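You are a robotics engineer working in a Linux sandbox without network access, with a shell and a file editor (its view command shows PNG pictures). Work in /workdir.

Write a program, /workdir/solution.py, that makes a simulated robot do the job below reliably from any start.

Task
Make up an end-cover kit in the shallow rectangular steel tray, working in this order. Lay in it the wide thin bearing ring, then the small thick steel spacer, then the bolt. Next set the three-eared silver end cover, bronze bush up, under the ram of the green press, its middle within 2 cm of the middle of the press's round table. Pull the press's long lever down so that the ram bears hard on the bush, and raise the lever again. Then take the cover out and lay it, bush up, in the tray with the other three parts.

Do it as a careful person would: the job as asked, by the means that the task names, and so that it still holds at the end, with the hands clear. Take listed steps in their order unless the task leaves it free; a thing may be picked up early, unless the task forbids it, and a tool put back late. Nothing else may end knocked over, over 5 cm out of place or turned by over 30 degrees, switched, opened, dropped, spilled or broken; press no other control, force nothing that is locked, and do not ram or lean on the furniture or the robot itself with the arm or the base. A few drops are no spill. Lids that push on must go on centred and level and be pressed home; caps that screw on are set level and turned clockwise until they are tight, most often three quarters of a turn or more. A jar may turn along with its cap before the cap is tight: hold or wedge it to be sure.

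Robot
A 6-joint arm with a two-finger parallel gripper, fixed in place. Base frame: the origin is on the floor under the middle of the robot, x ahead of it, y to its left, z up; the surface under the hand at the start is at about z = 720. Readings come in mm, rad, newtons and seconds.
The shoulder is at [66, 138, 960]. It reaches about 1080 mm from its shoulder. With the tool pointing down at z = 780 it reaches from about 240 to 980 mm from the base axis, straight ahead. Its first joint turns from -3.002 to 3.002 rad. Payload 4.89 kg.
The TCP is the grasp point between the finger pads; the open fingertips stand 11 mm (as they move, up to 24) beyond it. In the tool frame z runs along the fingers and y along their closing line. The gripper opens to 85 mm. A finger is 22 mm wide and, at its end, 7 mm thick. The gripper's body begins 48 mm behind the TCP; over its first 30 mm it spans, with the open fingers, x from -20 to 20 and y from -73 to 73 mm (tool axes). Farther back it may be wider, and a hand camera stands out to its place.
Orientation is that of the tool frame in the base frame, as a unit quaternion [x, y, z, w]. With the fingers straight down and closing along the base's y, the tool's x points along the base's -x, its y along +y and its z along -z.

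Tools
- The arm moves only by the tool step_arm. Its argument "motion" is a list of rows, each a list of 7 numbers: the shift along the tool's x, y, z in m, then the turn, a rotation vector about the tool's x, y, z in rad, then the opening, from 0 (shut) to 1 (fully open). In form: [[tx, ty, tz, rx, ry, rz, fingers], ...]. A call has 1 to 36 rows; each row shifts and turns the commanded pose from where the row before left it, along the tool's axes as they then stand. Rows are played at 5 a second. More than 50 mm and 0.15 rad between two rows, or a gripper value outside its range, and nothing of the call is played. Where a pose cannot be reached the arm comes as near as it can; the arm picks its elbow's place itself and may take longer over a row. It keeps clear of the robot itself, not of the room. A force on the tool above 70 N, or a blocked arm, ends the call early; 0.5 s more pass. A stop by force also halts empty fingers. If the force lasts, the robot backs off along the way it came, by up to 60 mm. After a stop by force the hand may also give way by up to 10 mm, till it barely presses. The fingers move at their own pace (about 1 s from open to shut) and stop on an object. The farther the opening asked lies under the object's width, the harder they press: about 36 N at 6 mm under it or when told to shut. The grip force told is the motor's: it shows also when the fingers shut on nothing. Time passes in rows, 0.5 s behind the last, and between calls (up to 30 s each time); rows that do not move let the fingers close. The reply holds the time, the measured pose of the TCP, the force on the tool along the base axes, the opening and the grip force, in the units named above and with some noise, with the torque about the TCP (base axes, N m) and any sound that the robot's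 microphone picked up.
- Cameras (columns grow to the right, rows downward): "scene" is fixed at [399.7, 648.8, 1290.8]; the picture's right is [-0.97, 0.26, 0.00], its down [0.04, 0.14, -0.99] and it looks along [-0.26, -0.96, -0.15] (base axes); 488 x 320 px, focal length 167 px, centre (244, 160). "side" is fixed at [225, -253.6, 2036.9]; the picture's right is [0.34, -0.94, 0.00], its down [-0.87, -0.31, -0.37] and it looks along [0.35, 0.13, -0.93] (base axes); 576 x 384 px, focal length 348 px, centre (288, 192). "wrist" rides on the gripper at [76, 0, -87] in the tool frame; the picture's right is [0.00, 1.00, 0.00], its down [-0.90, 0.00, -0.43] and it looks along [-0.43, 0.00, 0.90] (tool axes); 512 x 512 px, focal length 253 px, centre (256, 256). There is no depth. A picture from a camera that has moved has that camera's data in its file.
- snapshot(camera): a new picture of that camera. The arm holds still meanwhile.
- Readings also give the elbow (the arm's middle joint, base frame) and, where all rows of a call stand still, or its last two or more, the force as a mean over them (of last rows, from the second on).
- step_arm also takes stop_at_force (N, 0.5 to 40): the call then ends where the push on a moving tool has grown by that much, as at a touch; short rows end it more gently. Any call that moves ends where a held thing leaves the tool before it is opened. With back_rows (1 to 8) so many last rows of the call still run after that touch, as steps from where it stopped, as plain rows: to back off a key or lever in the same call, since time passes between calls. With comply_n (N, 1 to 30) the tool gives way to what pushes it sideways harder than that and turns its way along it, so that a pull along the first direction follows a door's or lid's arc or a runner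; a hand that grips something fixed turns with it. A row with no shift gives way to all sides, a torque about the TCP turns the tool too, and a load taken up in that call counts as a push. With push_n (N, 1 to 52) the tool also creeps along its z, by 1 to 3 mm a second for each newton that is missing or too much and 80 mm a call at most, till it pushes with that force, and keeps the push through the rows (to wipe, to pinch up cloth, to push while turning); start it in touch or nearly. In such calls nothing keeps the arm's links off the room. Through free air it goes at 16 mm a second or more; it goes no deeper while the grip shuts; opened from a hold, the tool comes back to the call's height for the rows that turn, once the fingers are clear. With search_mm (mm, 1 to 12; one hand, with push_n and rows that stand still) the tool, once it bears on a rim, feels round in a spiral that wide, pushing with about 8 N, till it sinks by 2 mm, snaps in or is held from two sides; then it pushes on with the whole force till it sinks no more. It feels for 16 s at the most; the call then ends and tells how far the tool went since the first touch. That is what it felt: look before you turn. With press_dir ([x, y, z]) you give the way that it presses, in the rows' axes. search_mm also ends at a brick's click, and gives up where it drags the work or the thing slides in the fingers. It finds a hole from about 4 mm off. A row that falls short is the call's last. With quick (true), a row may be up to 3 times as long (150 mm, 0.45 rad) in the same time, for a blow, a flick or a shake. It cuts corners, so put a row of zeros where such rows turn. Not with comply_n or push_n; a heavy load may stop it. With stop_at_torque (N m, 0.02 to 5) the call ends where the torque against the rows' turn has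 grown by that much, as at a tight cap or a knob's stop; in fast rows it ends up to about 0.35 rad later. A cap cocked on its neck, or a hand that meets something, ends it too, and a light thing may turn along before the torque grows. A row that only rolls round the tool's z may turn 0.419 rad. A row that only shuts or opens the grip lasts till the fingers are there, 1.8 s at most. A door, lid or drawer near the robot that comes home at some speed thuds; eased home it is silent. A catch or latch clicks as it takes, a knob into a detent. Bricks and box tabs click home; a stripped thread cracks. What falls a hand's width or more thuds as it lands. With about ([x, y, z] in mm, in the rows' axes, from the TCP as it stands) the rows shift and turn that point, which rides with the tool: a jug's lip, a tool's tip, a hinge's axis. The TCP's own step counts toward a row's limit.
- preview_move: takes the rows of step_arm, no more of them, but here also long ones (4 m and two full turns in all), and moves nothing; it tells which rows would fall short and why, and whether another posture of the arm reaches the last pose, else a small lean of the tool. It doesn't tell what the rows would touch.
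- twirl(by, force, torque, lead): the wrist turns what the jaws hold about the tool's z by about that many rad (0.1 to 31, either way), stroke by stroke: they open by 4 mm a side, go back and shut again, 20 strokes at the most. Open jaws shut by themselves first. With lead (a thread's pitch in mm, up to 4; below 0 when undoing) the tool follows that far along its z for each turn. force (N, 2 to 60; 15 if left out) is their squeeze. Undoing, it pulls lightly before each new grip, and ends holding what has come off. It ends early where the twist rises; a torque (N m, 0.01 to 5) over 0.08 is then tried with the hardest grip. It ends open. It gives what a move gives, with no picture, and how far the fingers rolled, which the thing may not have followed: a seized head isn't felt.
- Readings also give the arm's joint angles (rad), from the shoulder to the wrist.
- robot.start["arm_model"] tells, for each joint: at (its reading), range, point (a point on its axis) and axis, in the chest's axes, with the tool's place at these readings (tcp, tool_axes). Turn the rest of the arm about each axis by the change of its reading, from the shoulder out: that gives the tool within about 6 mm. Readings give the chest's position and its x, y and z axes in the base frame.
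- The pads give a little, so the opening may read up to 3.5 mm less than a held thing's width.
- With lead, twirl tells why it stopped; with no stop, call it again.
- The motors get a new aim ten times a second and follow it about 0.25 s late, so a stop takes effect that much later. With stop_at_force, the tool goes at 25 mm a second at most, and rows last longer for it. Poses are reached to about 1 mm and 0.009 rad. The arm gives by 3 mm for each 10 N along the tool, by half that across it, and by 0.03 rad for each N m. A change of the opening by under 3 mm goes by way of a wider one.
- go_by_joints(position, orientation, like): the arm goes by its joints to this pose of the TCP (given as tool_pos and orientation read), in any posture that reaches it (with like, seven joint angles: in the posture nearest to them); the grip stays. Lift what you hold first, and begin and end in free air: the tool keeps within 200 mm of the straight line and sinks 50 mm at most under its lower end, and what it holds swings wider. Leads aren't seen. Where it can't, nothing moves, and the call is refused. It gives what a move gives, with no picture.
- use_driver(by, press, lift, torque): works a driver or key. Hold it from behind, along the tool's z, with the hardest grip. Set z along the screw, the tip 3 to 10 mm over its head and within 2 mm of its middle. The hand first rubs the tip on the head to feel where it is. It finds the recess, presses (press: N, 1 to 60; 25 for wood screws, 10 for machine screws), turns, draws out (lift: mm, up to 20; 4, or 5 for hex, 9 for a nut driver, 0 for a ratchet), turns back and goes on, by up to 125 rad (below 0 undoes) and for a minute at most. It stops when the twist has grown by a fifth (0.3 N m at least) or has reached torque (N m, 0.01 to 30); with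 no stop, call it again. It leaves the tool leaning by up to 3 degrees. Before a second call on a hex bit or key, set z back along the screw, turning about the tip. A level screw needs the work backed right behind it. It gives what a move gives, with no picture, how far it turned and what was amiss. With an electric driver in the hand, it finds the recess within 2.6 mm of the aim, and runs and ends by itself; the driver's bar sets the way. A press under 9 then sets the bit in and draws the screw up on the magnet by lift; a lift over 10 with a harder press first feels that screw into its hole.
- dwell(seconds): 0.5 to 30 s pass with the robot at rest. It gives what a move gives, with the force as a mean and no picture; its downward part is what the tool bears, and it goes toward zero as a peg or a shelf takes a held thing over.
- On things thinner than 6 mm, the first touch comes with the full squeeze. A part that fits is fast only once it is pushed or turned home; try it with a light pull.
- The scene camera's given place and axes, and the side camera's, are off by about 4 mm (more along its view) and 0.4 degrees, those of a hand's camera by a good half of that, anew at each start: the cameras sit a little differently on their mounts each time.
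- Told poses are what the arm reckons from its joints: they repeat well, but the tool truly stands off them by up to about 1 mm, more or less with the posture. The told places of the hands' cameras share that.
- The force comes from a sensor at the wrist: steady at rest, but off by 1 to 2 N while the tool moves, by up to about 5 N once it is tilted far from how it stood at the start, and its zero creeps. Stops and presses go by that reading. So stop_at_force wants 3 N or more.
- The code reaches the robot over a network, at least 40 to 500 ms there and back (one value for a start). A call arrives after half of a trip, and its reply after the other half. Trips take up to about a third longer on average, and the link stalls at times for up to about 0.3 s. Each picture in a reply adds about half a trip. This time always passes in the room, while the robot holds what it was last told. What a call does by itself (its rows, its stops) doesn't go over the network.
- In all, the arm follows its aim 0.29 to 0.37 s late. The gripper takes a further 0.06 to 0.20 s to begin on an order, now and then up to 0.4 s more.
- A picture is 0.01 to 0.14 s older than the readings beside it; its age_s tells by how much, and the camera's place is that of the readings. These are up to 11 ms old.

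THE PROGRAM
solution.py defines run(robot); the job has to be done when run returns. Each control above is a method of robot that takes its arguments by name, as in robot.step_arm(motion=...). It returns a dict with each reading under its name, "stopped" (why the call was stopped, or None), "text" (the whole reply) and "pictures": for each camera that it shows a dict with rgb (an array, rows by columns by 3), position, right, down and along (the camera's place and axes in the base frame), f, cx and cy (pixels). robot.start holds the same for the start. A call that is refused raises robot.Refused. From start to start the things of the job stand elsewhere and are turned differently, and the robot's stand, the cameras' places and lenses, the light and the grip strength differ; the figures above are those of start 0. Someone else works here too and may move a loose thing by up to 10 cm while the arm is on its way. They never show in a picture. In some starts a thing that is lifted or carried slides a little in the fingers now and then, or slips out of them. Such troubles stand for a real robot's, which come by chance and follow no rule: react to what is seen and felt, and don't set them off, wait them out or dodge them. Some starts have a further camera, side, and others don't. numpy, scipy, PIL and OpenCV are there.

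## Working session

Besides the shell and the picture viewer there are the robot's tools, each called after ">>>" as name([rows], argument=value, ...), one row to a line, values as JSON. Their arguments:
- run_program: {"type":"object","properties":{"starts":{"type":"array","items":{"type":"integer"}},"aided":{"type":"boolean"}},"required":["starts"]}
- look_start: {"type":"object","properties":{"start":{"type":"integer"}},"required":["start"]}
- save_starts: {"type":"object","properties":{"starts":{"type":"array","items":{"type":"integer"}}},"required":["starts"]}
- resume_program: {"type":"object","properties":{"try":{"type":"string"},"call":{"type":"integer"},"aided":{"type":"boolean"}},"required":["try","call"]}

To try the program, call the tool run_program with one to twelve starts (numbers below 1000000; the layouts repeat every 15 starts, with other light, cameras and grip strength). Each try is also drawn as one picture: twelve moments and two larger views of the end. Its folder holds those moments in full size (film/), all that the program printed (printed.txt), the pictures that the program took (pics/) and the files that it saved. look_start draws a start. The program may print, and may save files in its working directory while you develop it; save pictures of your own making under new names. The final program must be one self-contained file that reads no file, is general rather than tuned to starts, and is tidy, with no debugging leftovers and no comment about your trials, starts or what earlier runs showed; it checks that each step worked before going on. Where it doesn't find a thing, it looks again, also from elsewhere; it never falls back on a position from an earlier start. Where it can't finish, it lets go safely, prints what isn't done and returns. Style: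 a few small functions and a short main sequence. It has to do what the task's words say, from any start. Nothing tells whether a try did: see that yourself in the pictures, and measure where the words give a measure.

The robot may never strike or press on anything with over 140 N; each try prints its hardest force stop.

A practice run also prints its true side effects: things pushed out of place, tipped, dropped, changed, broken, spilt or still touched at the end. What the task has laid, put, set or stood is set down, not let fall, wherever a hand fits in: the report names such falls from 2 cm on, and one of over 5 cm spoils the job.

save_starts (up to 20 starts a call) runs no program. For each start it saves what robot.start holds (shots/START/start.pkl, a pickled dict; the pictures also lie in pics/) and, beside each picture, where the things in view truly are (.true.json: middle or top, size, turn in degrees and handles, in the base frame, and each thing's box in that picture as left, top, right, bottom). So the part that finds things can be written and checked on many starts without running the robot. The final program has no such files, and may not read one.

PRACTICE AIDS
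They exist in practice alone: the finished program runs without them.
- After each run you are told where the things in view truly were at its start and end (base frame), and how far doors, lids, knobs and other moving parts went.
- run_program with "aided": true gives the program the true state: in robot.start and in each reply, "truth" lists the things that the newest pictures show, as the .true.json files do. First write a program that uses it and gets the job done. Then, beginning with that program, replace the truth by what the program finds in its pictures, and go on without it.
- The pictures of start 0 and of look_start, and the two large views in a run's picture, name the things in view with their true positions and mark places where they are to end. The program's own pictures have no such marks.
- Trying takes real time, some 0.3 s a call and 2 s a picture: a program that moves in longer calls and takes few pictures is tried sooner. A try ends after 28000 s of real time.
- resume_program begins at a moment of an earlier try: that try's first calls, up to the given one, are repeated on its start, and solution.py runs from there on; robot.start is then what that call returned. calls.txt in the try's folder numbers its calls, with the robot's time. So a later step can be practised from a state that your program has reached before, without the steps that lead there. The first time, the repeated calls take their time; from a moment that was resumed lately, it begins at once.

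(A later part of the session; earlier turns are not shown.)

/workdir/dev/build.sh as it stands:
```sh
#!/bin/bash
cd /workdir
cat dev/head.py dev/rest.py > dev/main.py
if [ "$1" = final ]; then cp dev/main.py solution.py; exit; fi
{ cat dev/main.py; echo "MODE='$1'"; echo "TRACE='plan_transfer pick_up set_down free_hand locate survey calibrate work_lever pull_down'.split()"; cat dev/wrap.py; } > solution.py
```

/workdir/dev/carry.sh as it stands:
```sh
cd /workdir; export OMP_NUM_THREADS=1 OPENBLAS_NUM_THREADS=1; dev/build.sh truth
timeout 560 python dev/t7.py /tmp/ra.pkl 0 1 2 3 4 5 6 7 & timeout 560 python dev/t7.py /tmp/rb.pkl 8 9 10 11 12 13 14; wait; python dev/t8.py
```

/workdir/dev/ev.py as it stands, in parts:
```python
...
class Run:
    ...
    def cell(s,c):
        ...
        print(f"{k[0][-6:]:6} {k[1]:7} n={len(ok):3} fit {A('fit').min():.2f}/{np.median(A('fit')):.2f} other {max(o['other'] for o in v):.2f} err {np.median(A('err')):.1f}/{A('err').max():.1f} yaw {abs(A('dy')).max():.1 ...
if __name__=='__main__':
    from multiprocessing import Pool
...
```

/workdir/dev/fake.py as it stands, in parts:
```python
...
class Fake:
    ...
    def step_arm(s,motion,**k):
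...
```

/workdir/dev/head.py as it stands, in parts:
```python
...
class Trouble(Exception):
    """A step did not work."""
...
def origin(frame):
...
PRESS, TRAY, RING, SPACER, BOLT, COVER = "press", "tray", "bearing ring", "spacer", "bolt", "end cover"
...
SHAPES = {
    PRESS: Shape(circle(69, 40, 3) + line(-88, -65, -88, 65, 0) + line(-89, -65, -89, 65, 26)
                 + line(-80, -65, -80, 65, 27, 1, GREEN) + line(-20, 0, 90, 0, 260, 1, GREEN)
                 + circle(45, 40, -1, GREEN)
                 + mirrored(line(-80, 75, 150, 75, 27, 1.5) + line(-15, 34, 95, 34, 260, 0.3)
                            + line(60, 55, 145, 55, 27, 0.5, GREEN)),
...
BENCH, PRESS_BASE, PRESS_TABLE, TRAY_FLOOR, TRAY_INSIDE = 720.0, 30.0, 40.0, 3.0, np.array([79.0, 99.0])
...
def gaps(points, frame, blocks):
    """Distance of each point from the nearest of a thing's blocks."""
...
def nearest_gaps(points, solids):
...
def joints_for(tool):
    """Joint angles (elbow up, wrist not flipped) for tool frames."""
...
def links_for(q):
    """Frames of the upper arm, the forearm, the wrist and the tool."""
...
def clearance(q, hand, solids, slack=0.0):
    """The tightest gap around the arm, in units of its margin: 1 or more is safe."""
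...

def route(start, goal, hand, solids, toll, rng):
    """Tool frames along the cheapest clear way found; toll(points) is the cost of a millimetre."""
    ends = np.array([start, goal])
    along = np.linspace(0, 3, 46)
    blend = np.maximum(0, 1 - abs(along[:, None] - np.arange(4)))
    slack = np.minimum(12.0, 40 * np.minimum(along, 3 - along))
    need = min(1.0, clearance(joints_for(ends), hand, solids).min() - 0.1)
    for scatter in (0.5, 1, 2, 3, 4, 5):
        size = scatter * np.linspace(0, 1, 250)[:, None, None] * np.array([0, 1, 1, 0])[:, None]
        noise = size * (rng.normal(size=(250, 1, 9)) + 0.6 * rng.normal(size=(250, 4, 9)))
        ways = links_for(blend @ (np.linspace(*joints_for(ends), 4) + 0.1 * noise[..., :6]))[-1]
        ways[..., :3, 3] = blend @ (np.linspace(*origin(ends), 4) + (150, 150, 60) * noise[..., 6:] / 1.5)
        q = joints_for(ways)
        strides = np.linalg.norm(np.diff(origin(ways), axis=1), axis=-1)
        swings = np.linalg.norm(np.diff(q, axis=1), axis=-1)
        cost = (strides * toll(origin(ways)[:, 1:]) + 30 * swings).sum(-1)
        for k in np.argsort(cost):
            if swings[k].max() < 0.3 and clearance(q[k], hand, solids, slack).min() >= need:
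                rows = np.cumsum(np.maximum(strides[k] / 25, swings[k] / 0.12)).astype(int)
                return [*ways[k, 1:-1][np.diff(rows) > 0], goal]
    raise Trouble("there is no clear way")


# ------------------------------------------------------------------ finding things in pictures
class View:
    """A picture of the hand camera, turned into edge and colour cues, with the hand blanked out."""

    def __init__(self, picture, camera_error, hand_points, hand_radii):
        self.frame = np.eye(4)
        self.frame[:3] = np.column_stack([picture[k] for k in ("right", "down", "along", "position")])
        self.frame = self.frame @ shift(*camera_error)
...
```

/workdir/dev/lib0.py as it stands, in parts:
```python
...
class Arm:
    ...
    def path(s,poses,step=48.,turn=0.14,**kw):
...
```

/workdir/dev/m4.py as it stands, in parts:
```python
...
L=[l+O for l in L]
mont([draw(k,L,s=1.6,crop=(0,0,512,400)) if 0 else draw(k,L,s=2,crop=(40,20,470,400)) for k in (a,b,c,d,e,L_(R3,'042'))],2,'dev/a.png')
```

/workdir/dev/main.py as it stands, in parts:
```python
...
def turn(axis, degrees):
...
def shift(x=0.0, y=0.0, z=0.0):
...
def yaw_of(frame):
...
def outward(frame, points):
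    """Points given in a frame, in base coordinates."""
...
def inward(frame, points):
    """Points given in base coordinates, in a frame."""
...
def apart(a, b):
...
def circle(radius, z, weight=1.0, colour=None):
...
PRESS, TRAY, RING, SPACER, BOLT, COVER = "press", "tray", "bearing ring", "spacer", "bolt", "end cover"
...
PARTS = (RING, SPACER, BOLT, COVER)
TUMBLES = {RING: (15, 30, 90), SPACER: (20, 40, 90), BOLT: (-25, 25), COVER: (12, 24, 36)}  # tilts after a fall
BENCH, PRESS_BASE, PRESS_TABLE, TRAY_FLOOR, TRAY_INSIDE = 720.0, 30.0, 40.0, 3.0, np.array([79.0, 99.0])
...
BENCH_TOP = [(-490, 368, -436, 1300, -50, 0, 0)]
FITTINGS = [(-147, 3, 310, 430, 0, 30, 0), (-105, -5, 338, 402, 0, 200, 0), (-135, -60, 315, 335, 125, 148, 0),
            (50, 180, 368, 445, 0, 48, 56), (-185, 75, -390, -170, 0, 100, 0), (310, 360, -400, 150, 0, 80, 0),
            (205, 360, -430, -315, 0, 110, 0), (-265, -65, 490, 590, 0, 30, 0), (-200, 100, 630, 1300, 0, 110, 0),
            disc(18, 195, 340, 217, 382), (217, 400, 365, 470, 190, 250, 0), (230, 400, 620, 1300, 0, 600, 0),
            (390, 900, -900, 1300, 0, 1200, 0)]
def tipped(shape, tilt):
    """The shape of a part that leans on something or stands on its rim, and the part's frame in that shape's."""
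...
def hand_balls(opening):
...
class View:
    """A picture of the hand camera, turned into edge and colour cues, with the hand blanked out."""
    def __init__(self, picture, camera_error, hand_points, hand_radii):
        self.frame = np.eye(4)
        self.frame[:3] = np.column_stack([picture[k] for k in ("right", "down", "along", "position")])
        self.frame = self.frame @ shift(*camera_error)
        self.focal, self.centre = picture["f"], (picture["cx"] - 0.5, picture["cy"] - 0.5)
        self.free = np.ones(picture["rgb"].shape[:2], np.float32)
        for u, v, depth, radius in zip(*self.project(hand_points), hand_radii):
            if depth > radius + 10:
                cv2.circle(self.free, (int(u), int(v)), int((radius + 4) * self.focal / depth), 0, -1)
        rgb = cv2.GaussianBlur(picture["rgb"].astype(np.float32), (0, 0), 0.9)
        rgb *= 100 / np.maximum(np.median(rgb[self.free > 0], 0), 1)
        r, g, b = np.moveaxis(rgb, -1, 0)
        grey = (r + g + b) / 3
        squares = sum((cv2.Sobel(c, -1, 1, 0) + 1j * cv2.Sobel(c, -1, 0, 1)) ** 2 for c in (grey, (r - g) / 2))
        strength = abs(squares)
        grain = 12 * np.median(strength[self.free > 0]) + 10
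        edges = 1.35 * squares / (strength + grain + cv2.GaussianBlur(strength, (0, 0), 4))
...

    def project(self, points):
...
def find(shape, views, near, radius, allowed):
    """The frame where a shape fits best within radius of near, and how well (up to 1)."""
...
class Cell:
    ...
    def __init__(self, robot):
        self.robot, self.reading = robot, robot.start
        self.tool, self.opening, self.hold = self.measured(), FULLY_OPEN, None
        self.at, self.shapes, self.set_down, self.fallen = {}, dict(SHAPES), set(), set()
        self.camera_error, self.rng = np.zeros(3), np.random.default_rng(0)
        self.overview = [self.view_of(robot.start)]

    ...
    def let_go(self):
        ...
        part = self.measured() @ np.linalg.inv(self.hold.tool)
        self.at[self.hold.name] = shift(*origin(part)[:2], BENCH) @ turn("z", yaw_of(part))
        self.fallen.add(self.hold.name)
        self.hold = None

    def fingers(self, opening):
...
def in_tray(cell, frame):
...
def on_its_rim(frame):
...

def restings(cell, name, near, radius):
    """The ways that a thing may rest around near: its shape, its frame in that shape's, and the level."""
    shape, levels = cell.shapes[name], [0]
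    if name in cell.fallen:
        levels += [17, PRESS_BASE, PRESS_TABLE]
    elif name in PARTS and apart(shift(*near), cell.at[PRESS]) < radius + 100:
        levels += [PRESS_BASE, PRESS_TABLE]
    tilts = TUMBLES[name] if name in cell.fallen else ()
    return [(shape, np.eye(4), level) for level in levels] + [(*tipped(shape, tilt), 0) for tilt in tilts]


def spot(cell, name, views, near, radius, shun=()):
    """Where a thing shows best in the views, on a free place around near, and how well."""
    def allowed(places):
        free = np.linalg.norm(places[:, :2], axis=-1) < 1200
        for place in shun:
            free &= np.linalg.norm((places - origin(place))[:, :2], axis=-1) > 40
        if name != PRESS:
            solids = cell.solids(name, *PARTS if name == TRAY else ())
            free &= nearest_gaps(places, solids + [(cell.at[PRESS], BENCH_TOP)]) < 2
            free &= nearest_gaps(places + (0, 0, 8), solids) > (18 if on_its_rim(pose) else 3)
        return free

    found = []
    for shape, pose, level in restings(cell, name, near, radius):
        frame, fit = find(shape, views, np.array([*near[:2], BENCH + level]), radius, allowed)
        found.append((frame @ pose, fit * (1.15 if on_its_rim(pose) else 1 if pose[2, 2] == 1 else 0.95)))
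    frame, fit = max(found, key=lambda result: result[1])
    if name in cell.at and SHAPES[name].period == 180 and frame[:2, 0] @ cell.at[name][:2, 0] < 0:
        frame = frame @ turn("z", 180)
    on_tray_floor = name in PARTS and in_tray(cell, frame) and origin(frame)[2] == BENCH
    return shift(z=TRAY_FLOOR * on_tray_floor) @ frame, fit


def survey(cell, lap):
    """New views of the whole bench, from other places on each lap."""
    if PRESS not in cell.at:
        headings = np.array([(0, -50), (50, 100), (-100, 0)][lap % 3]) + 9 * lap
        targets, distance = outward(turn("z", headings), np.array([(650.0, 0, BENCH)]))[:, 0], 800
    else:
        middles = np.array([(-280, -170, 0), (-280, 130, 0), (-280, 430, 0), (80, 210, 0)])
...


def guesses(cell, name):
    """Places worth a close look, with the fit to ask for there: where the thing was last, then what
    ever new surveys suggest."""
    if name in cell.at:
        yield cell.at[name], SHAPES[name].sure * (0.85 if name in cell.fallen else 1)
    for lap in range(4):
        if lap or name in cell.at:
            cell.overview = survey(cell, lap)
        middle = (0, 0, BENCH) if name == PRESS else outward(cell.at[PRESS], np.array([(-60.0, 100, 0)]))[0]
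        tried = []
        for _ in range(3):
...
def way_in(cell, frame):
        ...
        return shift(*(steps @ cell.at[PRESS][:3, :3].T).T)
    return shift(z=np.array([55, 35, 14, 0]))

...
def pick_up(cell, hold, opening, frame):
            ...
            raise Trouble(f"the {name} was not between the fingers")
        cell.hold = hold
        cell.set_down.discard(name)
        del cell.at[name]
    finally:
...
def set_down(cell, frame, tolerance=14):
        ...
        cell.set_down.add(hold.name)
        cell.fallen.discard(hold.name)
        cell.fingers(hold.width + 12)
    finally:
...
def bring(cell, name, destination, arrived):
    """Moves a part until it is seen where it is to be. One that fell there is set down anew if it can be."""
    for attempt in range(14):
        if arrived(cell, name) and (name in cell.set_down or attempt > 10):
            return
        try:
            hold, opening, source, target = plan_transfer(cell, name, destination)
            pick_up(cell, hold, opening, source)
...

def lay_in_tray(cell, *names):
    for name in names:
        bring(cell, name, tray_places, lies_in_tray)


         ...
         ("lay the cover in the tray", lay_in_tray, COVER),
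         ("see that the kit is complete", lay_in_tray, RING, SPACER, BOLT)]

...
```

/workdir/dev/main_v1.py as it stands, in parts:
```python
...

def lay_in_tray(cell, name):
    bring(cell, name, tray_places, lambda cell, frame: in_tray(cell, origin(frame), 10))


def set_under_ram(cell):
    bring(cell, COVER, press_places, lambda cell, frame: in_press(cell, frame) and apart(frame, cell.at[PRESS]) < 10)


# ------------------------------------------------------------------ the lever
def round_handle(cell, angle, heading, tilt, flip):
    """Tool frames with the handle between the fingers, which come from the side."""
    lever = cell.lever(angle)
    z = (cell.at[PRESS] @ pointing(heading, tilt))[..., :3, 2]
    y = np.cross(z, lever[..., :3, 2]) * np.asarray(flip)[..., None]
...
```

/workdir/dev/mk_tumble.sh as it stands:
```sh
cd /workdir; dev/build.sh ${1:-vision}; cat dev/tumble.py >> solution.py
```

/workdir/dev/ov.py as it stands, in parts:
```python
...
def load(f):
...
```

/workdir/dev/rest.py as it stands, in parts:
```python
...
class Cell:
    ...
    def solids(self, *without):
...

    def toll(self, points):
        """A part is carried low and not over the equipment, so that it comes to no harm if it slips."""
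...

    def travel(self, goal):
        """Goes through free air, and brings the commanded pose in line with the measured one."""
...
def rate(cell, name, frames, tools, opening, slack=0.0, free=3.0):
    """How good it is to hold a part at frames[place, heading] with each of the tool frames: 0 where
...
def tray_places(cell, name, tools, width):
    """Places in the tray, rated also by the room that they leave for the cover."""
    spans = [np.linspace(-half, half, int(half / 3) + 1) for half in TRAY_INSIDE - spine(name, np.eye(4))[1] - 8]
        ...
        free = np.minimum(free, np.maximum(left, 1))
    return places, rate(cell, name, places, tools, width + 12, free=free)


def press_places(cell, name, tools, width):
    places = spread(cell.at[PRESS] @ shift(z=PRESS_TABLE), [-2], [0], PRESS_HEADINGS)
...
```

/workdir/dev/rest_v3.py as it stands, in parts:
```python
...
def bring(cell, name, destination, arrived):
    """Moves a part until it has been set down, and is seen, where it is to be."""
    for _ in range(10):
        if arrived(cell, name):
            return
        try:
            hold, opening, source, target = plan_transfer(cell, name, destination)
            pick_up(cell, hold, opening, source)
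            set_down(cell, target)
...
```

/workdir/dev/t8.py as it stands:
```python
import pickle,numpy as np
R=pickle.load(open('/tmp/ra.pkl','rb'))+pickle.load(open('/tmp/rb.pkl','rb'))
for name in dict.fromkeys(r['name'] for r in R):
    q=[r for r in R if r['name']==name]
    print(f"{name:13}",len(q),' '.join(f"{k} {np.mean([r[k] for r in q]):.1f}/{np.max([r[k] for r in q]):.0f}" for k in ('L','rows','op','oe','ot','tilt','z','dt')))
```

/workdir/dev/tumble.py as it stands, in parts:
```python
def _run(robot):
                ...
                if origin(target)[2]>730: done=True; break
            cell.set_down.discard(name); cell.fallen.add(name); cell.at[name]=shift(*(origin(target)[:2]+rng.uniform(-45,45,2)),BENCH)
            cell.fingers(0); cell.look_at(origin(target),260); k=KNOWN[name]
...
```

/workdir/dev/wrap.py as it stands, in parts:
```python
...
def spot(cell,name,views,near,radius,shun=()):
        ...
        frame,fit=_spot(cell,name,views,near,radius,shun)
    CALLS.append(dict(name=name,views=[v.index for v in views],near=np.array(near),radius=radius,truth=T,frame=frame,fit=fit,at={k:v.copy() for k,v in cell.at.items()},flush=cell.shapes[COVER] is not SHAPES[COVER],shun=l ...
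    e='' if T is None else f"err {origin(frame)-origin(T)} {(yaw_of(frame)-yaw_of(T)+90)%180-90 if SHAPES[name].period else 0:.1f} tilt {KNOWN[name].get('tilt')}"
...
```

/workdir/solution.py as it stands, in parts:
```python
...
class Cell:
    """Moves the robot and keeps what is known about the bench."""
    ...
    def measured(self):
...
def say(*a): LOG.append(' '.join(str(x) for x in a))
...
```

```bash
cd /workdir && cp dev/head.py dev/head_v4.py && cp dev/rest.py dev/rest_v4.py && python - <<'E'
h=open('dev/head.py').read(); r=open('dev/rest.py').read()
def sub(s,a,b):
    assert s.count(a)==1,a
    return s.replace(a,b)
a=h.index('def route('); b=h.index('# ------------------------------------------------------------------ finding things')
h=h[:a]+'''def route(start, goal, hand, solids, toll, rng):
    """Tool frames along the cheapest clear way found; toll(frames) is the cost of a millimetre. The
    direct way is bent at random, and then the best way so far, a little at a time."""
    ends = np.array([start, goal])
    along = np.linspace(0, 3, 46)
    blend = np.maximum(0, 1 - abs(along[:, None] - np.arange(4)))
    slack = np.minimum(12.0, 40 * np.minimum(along, 3 - along))
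    need = min(1.0, clearance(joints_for(ends), hand, solids).min() - 0.1)
    best, least, bend = None, np.inf, 0.0
    for scatter in (0.5, 1, 2, 3, 4, 5, 2, 1, 0.5, 0.5):
        size = scatter * np.linspace(0, 1, 250)[:, None, None] * np.array([0, 1, 1, 0])[:, None]
        size = size * (rng.random((250, 1, 9)) < (0.3 if best else 1))
        bends = bend + size * (rng.normal(size=(250, 1, 9)) + 0.6 * rng.normal(size=(250, 4, 9)))
        ways = links_for(blend @ (np.linspace(*joints_for(ends), 4) + 0.1 * bends[..., :6]))[-1]
        ways[..., :3, 3] = blend @ (np.linspace(*origin(ends), 4) + (100, 100, 40) * bends[..., 6:])
        q = joints_for(ways)
        strides = np.linalg.norm(np.diff(origin(ways), axis=1), axis=-1)
        swings = np.linalg.norm(np.diff(q, axis=1), axis=-1)
        cost = (strides * toll(ways[:, 1:]) + 30 * swings).sum(-1)
        for k in np.argsort(cost)[:(cost < 0.99 * least).sum()]:
            if swings[k].max() < 0.3 and clearance(q[k], hand, solids, slack).min() >= need:
                rows = np.cumsum(np.maximum(strides[k] / 25, swings[k] / 0.12)).astype(int)
                best, least, bend = [*ways[k, 1:-1][np.diff(rows) > 0], goal], cost[k], bends[k]
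                break
    if not best:
        raise Trouble("there is no clear way")
    return best


'''+h[b:]
a=r.index('    def toll('); b=r.index('    def travel(')
r=r[:a]+'''    def toll(self, tools):
        """A part is carried low, level and over the bare bench, so that it comes to no harm if it slips."""
        if not self.hold:
            return 1.0
        parts = tools @ np.linalg.inv(self.hold.tool)
        below = origin(parts) * (1, 1, 0) + (0, 0, BENCH)
        beside = nearest_gaps(below, self.solids()) - SHAPES[self.hold.name].radius
        outside = gaps(below, self.at[PRESS], [(-420, 300, -370, 1200, 0, 0, 0)])
        tilt = np.degrees(np.arccos(parts[..., 2, 2].clip(-1, 1)))
        return 1 + (origin(parts)[..., 2] - BENCH) / 60 + tilt / 15 + np.clip(35 - beside, 0, 45) / 2.5 + outside / 12

'''+r[b:]
open('dev/head.py','w').write(h); open('dev/rest.py','w').write(r)
E
time bash dev/carry.sh
```

```text
bearing ring  15 L 451.8/658 rows 19.3/28 op 16.5/160 oe 7.2/64 ot 125.6/236 tilt 4.1/16 z 58.3/61 dt 0.3/1
spacer        15 L 518.2/736 rows 22.0/31 op 0.0/0 oe 0.0/0 ot 114.4/192 tilt 4.0/24 z 58.0/58 dt 0.3/0
bolt          15 L 527.4/707 rows 24.9/32 op 0.0/0 oe 0.0/0 ot 174.7/252 tilt 3.2/12 z 58.1/59 dt 0.3/1
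end cover     40 L 312.5/572 rows 17.9/44 op 0.0/0 oe 4.6/144 ot 70.1/208 tilt 3.6/32 z 56.3/66 dt 0.2/1
real	3m0.170s
user	4m50.828s
sys	0m22.449s
```

```bash
cd /workdir && cat > dev/t9.py <<'E'
import sys; sys.path.insert(0,'dev'); sys.path.insert(0,'.')
import pickle,numpy as np,cv2,solution as S
R=pickle.load(open('/tmp/ra.pkl','rb'))+pickle.load(open('/tmp/rb.pkl','rb'))
R.sort(key=lambda r:-(r['op']+r['oe']+3*r['tilt'])); ims=[]
for r in R[:8]:
    P=r['at'][S.PRESS]; x,y=np.meshgrid(np.arange(-520,280,2.5),np.arange(-300,500,2.5),indexing='ij'); pts=S.outward(P,np.stack([x,y,0*x+2],-1))
    im=np.full(x.shape+(3,),255,np.uint8)
    im[S.gaps(pts,P,S.FITTINGS)<.1]=150
    for n,f in r['at'].items(): im[S.gaps(pts+(0,0,3),f,S.SHAPES[n].blocks)<.1]=(0,150,0) if n==S.PRESS else (200,100,0)
    p=S.inward(P,r['p']); uv=np.stack([(p[:,1]+300)/2.5,(p[:,0]+520)/2.5],1).astype(np.int32)
    cv2.polylines(im,[uv],False,(0,0,255),1); cv2.circle(im,tuple(map(int,uv[0])),int(S.SHAPES[r['name']].radius/2.5),(0,0,255))
    cv2.putText(im,f"{r['n']} {r['name']} op{r['op']} oe{r['oe']} t{r['tilt']:.0f}",(3,12),0,.45,(0,0,0)); ims.append(cv2.copyMakeBorder(im,1,1,1,1,0))
cv2.imwrite('dev/a.png',np.vstack([np.hstack(ims[:4]),np.hstack(ims[4:])]))
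E
python dev/t9.py
```

```text
(no output)
```

View /workdir/dev/a.png

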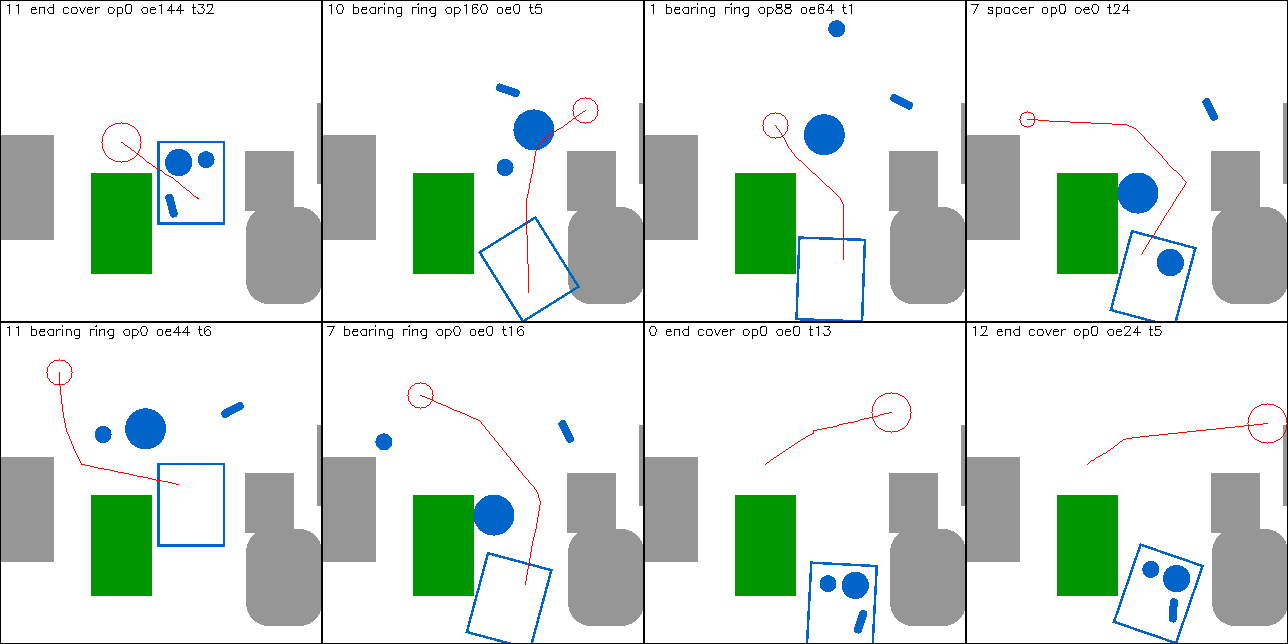

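```bash
cd /workdir && export OMP_NUM_THREADS=1 OPENBLAS_NUM_THREADS=1 && sed -i 's|np.clip(35 - beside, 0, 45) / 2.5|np.maximum(35 - beside, 0) / 3|' dev/rest.py && dev/build.sh truth && cat > dev/t10.py <<'E'
import sys; sys.path.insert(0,'dev')
import main as S, numpy as np, cv2, glob, json
fs=sorted(glob.glob('runs/016_start3310/pics/*wrist.png'))
def view(i):
    j=json.load(open(fs[i][:-3]+'json')); j=j.get('camera',j); j['rgb']=cv2.imread(fs[i])[...,::-1]
    F=np.eye(4); F[:3]=np.column_stack([j[k] for k in('right','down','along','position')])
    tool=F@S.turn('z',-90)@np.linalg.inv(S.CAMERA); b=S.hand_balls(0)
    return S.View(j,np.zeros(3),S.outward(tool,b[:,:3]),b[:,3]),j['rgb'],tool
if __name__=='__main__':
    print(json.load(open(fs[22][:-3]+'json')).keys())
    V={i:view(i) for i in (22,23,24,25)}; print(V[22][2].round(2))
    ims=[]
    for i,(v,rgb,_) in V.items():
        u,w,d=v.project(np.array([[535.,-172,750]])); h=80*v.focal/d[0]; k=150/h
        ims.append(cv2.warpAffine(rgb,np.array([[k,0,150-k*u[0]],[0,k,150-k*w[0]]]),(300,300),flags=cv2.INTER_CUBIC)[...,::-1])
    cv2.imwrite('dev/a.png',np.hstack(ims))
    sh=S.SHAPES[S.RING]
    for bronze in (1,0):
      if not bronze: sh=sh._replace(marks=[m for m in sh.marks if m[3]>=0])
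      for pair in((22,23),(23,24),(24,25)):
        out=[]
        for tilt in (0,15,30):
            for lev in (0,10,17,30,40):
                s,pose=(sh,np.eye(4)) if not tilt else S.tipped(sh,tilt)
                f,fit=S.find(s,[V[i][0] for i in pair],np.array([540,-170,720.+lev]),60,lambda p:np.ones(len(p),bool))
                out.append((round(float(fit),2),tilt,lev,S.origin(f@pose@S.shift(z=8)).round().tolist(),round(S.yaw_of(f))))
        print(bronze,pair,sorted(out)[::-1][:3],'flat',max(o for o in out if o[1]==0)[:4])
E
python dev/t10.py
```

```text
dict_keys(['position', 'right', 'down', 'along', 'f', 'cx', 'cy', 'age_s'])
[[-5.8000e-01 -7.6000e-01 -3.0000e-01  6.6659e+02]
 [-7.5000e-01  6.4000e-01 -1.6000e-01 -2.2210e+02]
 [ 3.2000e-01  1.4000e-01 -9.4000e-01  8.4292e+02]
 [ 0.0000e+00  0.0000e+00  0.0000e+00  1.0000e+00]]
1 (22, 23) [(0.5, 15, 10, [558.0, -178.0, 747.0], -44), (0.48, 30, 0, [554.0, -177.0, 744.0], -25), (0.44, 30, 10, [559.0, -181.0, 754.0], -7)] flat (0.31, 0, 17, [561.0, -182.0, 745.0])
1 (23, 24) [(0.7, 30, 0, [553.0, -177.0, 744.0], -11), (0.46, 30, 10, [556.0, -182.0, 754.0], 0), (0.43, 15, 17, [560.0, -178.0, 754.0], -69)] flat (0.33, 0, 30, [561.0, -180.0, 758.0])
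1 (24, 25) [(0.54, 30, 0, [553.0, -176.0, 744.0], -15), (0.34, 30, 10, [544.0, -182.0, 754.0], -9), (0.34, 15, 0, [553.0, -174.0, 737.0], -28)] flat (0.28, 0, 17, [546.0, -182.0, 745.0])
0 (22, 23) [(0.55, 30, 0, [554.0, -177.0, 744.0], -25), (0.54, 15, 10, [558.0, -178.0, 747.0], -44), (0.5, 30, 10, [559.0, -182.0, 754.0], -8)] flat (0.38, 0, 17, [558.0, -179.0, 745.0])
0 (23, 24) [(0.75, 30, 0, [553.0, -177.0, 744.0], -12), (0.53, 30, 10, [555.0, -181.0, 754.0], -3), (0.53, 15, 17, [559.0, -178.0, 754.0], -76)] flat (0.46, 0, 10, [556.0, -179.0, 738.0])
0 (24, 25) [(0.6, 30, 0, [553.0, -176.0, 744.0], -15), (0.44, 15, 0, [553.0, -174.0, 737.0], -28), (0.37, 30, 10, [544.0, -182.0, 754.0], -9)] flat (0.33, 0, 0, [554.0, -172.0, 728.0])
```

View /workdir/dev/a.png

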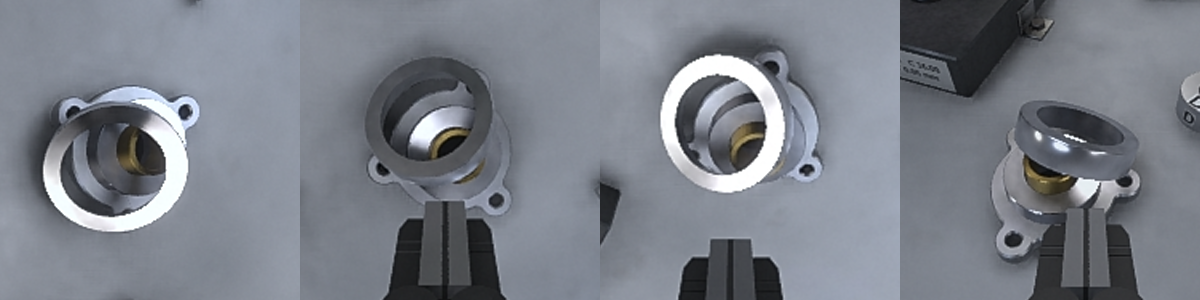

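```bash
cd /workdir && python - <<'E'
r=open('dev/rest.py').read()
def sub(s,a,b):
    assert s.count(a)==1,a
    return s.replace(a,b)
r=sub(r,'''        self.at, self.shapes, self.set_down, self.fallen = {}, dict(SHAPES), set(), set()
''','''        self.at, self.shapes, self.set_down = {}, dict(SHAPES), set()
        self.fallen, self.misses = {}, []  # where parts slipped out, and where reaching for one was in vain
''')
r=sub(r,'''        self.at[self.hold.name] = shift(*origin(part)[:2], BENCH) @ turn("z", yaw_of(part))
        self.fallen.add(self.hold.name)
        self.hold = None
''','''        below = shift(*origin(part)[:2], BENCH) @ turn("z", yaw_of(part))
        self.at[self.hold.name] = self.fallen[self.hold.name] = below
        self.hold = None
''')
a=r.index('def restings('); b=r.index('def survey(')
r=r[:a]+'''def restings(cell, name, near, radius):
    """The ways that a thing may rest around near: its shape, its frame in that shape's, and the level.
    A part may lie or lean on other things where it fell, and roll anywhere on its rim."""
    shape, levels, tilts = cell.shapes[name], {0}, ()
    if name in PARTS and apart(shift(*near), cell.at[PRESS]) < radius + 100:
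        levels |= {PRESS_BASE, PRESS_TABLE}
    if name in cell.fallen:
        fell_here = apart(shift(*near), cell.fallen[name]) + radius < 330
        levels |= {17, 24, 31} if fell_here else set()
        tilts = [tilt for tilt in TUMBLES[name] if fell_here or tilt == 90]
    return [(shape, np.eye(4), level) for level in levels] + [(*tipped(shape, tilt), 0) for tilt in tilts]


def may_rest(cell, name, pose, places):
    """Which of the places would bear a thing in that pose, and have room for it."""
    if name == PRESS:
        return np.linalg.norm(places[:, :2], axis=-1) < 1200
    leaning = pose[2, 2] < 1 and not on_its_rim(pose)
    solids = cell.solids(name, *(*PARTS, TRAY) if name == TRAY or leaning else ())
    bearers = [solid for solid in solids if name in cell.fallen or solid[1] is not FITTINGS]
    borne = nearest_gaps(places, bearers + [(cell.at[PRESS], BENCH_TOP)]) < 2
    return borne & (nearest_gaps(places + (0, 0, 8), solids) > (18 if on_its_rim(pose) else 3))


def spot(cell, name, views, near, radius, shun=()):
    """Where a thing shows best in the views, on a free place around near, and how well."""
    def allowed(places):
        fresh = [np.linalg.norm((places - origin(place))[:, :2], axis=-1) > 40 for place in shun]
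        return np.all([may_rest(cell, name, pose, places), *fresh], 0)

    found = []
    for shape, pose, level in restings(cell, name, near, radius):
        frame, fit = find(shape, views, np.array([*near[:2], BENCH + level]), radius, allowed)
        if pose[2, 2] < 1:
            fit *= (1.15 if on_its_rim(pose) else 0.95) * 0.88 ** sum(apart(frame, miss) < 30 for miss in cell.misses)
        found.append((frame @ pose, fit))
    frame, fit = max(found, key=lambda result: result[1])
    if name in cell.at and SHAPES[name].period == 180 and frame[:2, 0] @ cell.at[name][:2, 0] < 0:
        frame = frame @ turn("z", 180)
    on_tray_floor = name in PARTS and in_tray(cell, frame) and origin(frame)[2] == BENCH
    return shift(z=TRAY_FLOOR * on_tray_floor) @ frame, fit


'''+r[b:]
r=sub(r,'''    for lap in range(4):
        if lap or name in cell.at:
''','''    for lap in range(4):
        if name in cell.fallen:
            yield cell.fallen[name], SHAPES[name].sure * (0.85 - 0.04 * lap)
        if lap or name in cell.at:
''')
r=sub(r,'''    """Places worth a close look, with the fit to ask for there: where the thing was last, then what
    ever new surveys suggest."""''','''    """Places worth a close look, with the fit to ask for there: where the thing was last or where it
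    fell, then what ever new surveys suggest."""''')
r=sub(r,'''    return shift(z=np.array([55, 35, 14, 0]))''','''    return shift(z=np.array([45, 32, 14, 0]))''')
r=sub(r,'''        cell.hold = hold
        cell.set_down.discard(name)
''','''        cell.hold, cell.misses = hold, []
        cell.set_down.discard(name)
''')
r=sub(r,'''        cell.fallen.discard(hold.name)
''','''        cell.fallen.pop(hold.name, None)
''')
r=sub(r,'''    """Moves a part until it is seen where it is to be. One that fell there is set down anew if it can be."""
    for attempt in range(14):
        if arrived(cell, name) and (name in cell.set_down or attempt > 10):
            return
        try:
''','''    """Moves a part until it has been set down, and is seen, where it is to be."""
    for _ in range(14):
        if arrived(cell, name) and name in cell.set_down:
            return
        cell.misses.append(cell.at[name])
        try:
''')
r=sub(r,'''def lay_in_tray(cell, *names):
    for name in names:
        bring(cell, name, tray_places, lies_in_tray)
''','''def lay_in_tray(cell, name):
    try:
        bring(cell, name, tray_places, lies_in_tray)
    except Trouble as trouble:
        if not in_tray(cell, cell.at[name]):
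            raise
        print(f"Leaving the {name} as it fell in the tray for now, as {trouble}.")


def check_kit(cell):
    for name in PARTS:
        bring(cell, name, tray_places, lies_in_tray)
''')
r=sub(r,'''("see that the kit is complete", lay_in_tray, RING, SPACER, BOLT)]''','''("see that all four parts lie properly in the tray", check_kit)]''')
open('dev/rest.py','w').write(r)
t=open('dev/tumble.py').read()
t=sub(t,"cell.fallen.add(name); cell.at[name]=shift(","cell.fallen[name]=cell.at[name]=shift(")
open('dev/tumble.py','w').write(t)
E
sed -i 's/fallen=set(cell.fallen)/fallen=dict(cell.fallen)/' dev/wrap.py; time bash dev/carry.sh; awk 'length>120' dev/main.py
```

```text
bearing ring  15 L 454.0/643 rows 19.5/29 op 8.3/96 oe 13.9/96 ot 126.4/252 tilt 3.1/7 z 58.4/183 dt 0.4/1
spacer        15 L 511.1/693 rows 21.8/30 op 0.0/0 oe 0.8/12 ot 113.6/188 tilt 3.7/27 z 48.7/54 dt 0.4/0
bolt          15 L 527.5/705 rows 25.1/34 op 0.0/0 oe 3.2/44 ot 174.7/244 tilt 4.1/12 z 51.3/72 dt 0.4/1
end cover     40 L 311.0/589 rows 17.7/42 op 0.0/0 oe 4.7/148 ot 71.1/220 tilt 3.8/42 z 54.2/74 dt 0.3/1
real	3m18.916s
user	5m18.993s
sys	0m23.776s
```

```bash
cd /workdir && sed -i "s/3\*r\['tilt'\]))/3*r['tilt']+2*r['z']))/; s/t{r\['tilt'\]:.0f}/t{r['tilt']:.0f} z{r['z']:.0f}/" dev/t9.py && python dev/t9.py
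```

```text
(no output)
```

View /workdir/dev/a.png

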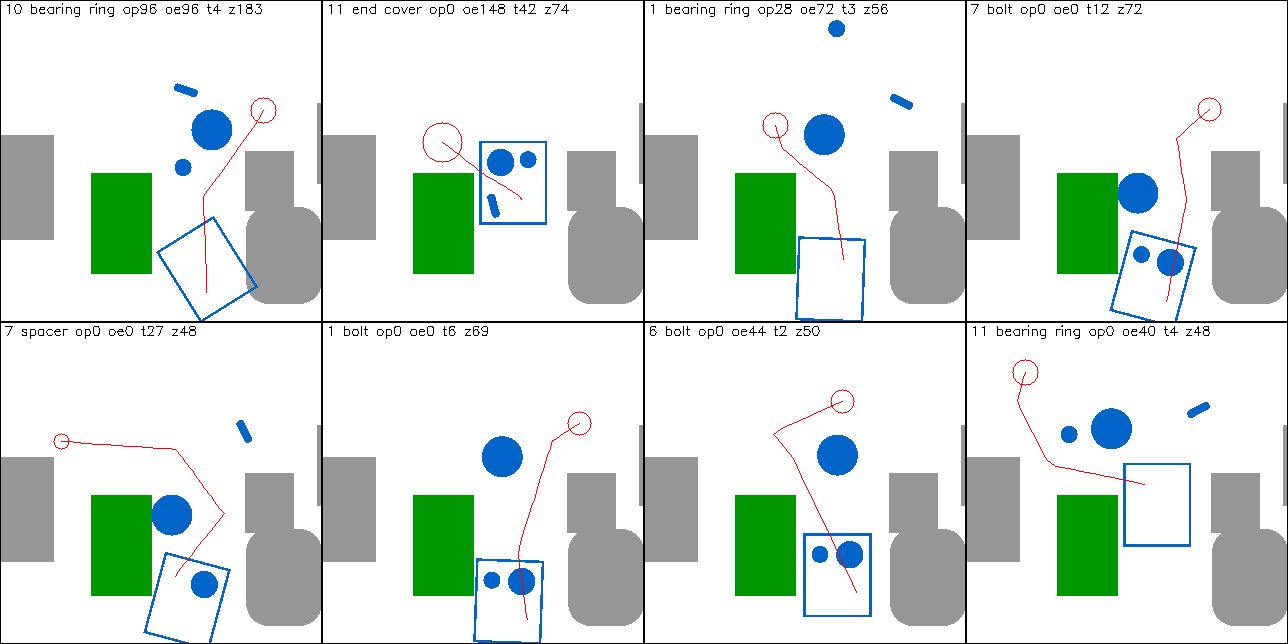

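```bash
cd /workdir && python - <<'E'
r=open('dev/rest.py').read()
def sub(s,a,b):
    assert s.count(a)==1,a
    return s.replace(a,b)
r=sub(r,'''        return 1 + (origin(parts)[..., 2] - BENCH) / 60 + tilt / 15 + np.clip''' if 0 else '''        return 1 + (origin(parts)[..., 2] - BENCH) / 60 + tilt / 15 + np.maximum(35 - beside, 0) / 3 + outside / 12
''','''        drop = np.maximum(origin(parts)[..., 2] - BENCH, 45)
        return drop / 45 * (2 + tilt / 10 + np.maximum(35 - beside, 0) / 3 + outside / 12)
''')
r=sub(r,'''    """Places in the tray, rated also by the room that they leave for the cover."""''','''    """Places in the tray, rated also by the room that they leave for the cover. The far side is filled
    first, so that the later parts need not pass over the earlier ones."""''')
r=sub(r,'''    return places, rate(cell, name, places, tools, width + 12, free=free)


def press_places''','''    depth = inward(cell.at[PRESS], origin(places))[..., :1] * (-1 if name == COVER else 1)
    return places, rate(cell, name, places, tools, width + 12, free=free) * (1 + (depth - depth.min()) / 1000)


def press_places''')
open('dev/rest.py','w').write(r)
t=open('dev/t7.py').read()
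t=sub(t,"        oe=(S","        tp=[(f,S.SHAPES[n].blocks) for n,f in c.at.items() if n in S.PARTS and S.in_tray(c,f)]; tp=(S.nearest_gaps(g+(0,0,3),tp)<R).sum()*4 if tp else 0\n        oe=(S")
t=sub(t,"op=op,","op=op,tp=tp,")
open('dev/t7.py','w').write(t)
E
sed -i "s/'op','oe'/'op','tp','oe'/" dev/t8.py; time bash dev/carry.sh; python dev/t9.py
```

```text
bearing ring  15 L 551.3/1034 rows 23.7/42 op 27.2/120 tp 0.0/0 oe 12.5/88 ot 206.4/232 tilt 1.9/5 z 48.2/50 dt 0.4/1
spacer        15 L 558.3/792 rows 24.8/33 op 10.1/152 tp 0.0/0 oe 3.5/52 ot 165.9/196 tilt 1.9/3 z 49.5/63 dt 0.3/1
bolt          15 L 447.0/589 rows 21.3/33 op 0.0/0 tp 0.0/0 oe 8.3/124 ot 102.4/136 tilt 2.2/4 z 49.2/65 dt 0.2/0
end cover     30 L 363.2/522 rows 19.0/42 op 0.0/0 tp 20.4/120 oe 3.5/64 ot 67.6/176 tilt 2.5/14 z 55.0/55 dt 0.2/0
real	2m57.204s
user	4m56.082s
sys	0m23.518s
```

View /workdir/dev/a.png

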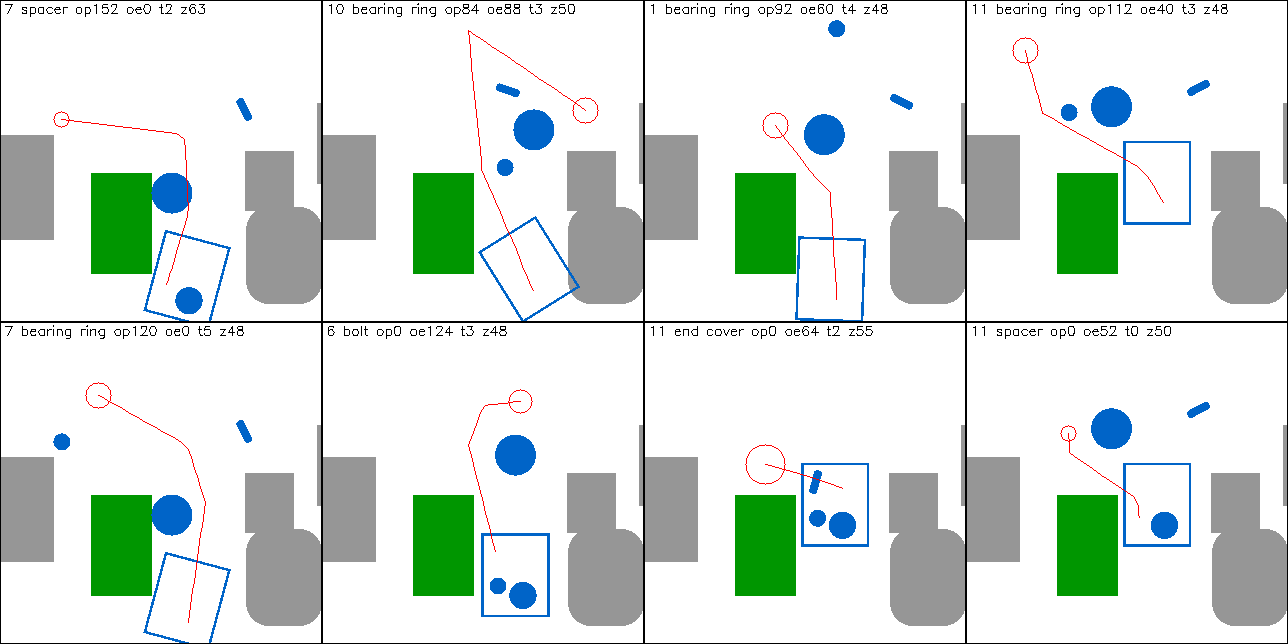

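```bash
cd /workdir && cat > dev/slips.py <<'E'

_rng=np.random.default_rng(); _left=[6]; _play2=Cell.play; _t0=time.monotonic()
def play2(self,frames,step=45.0,**guard):
    if self.hold and not guard and step==45.0 and len(frames)>6 and _left[0]>0 and _rng.random()<0.5:
        _left[0]-=1; name=self.hold.name; n=len(frames)
        k=int(np.clip(n*_rng.uniform(0.05,1)**0.6+1,3,n)); rows=self.rows(frames[:k],step)
        for r in rows[-2:]: r[6]=min(1,(self.width+14)/85)
        for f in range(0,len(rows),36): self.reading=self.robot.step_arm(motion=rows[f:f+36])
        self.tool=self.measured(); self.opening=0.0; _play2(self,[self.tool])
        if self.hold: say('SABFAIL',name); return False
        say('SAB',name,k,n); _pending.append(name); return False
    return _play2(self,frames,step,**guard)
Cell.play=play2; _pending=[]
_locate2=locate
def locate(cell,name,looks=1):
    n0=len(PICS)
    try: return _locate2(cell,name,looks)
    finally:
        if name in cell.fallen:
            k=KNOWN[name]; f=cell.at[name]; mid=origin(f@shift(z=SHAPES[name].blocks[0][5]/2))
            say('RES',name,'first' if name in _pending else 'again','true tilt',k['tilt'],'z',k['centre'][2],'tray' if in_tray(cell,shift(*k['centre'])) else 'bench','| seen tilt',round(np.degrees(np.arccos(f[2,2].clip(-1,1)))),'err',mid-k['centre'],'pics',len(PICS)-n0)
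            if name in _pending: _pending.remove(name)
        if len(PICS)>170: raise SystemError('too many pictures')
E
export OMP_NUM_THREADS=1 OPENBLAS_NUM_THREADS=1; dev/build.sh truth; cat dev/slips.py >> solution.py; timeout 250 python dev/t2.py 2; dev/build.sh vision; cat dev/slips.py >> solution.py
```

```text
2 ring 68 0|ring 68 0|ring 68 0|spacer 42 20|spacer 42 20|spacer 42 20|bolt 10 0|cover 53 50|cover 53 50 calls 205 pics 60 t 359 38 zmax [67, 75, 75, 87] Trying again: the arm was stopped on its way. The kit is made up. 
```

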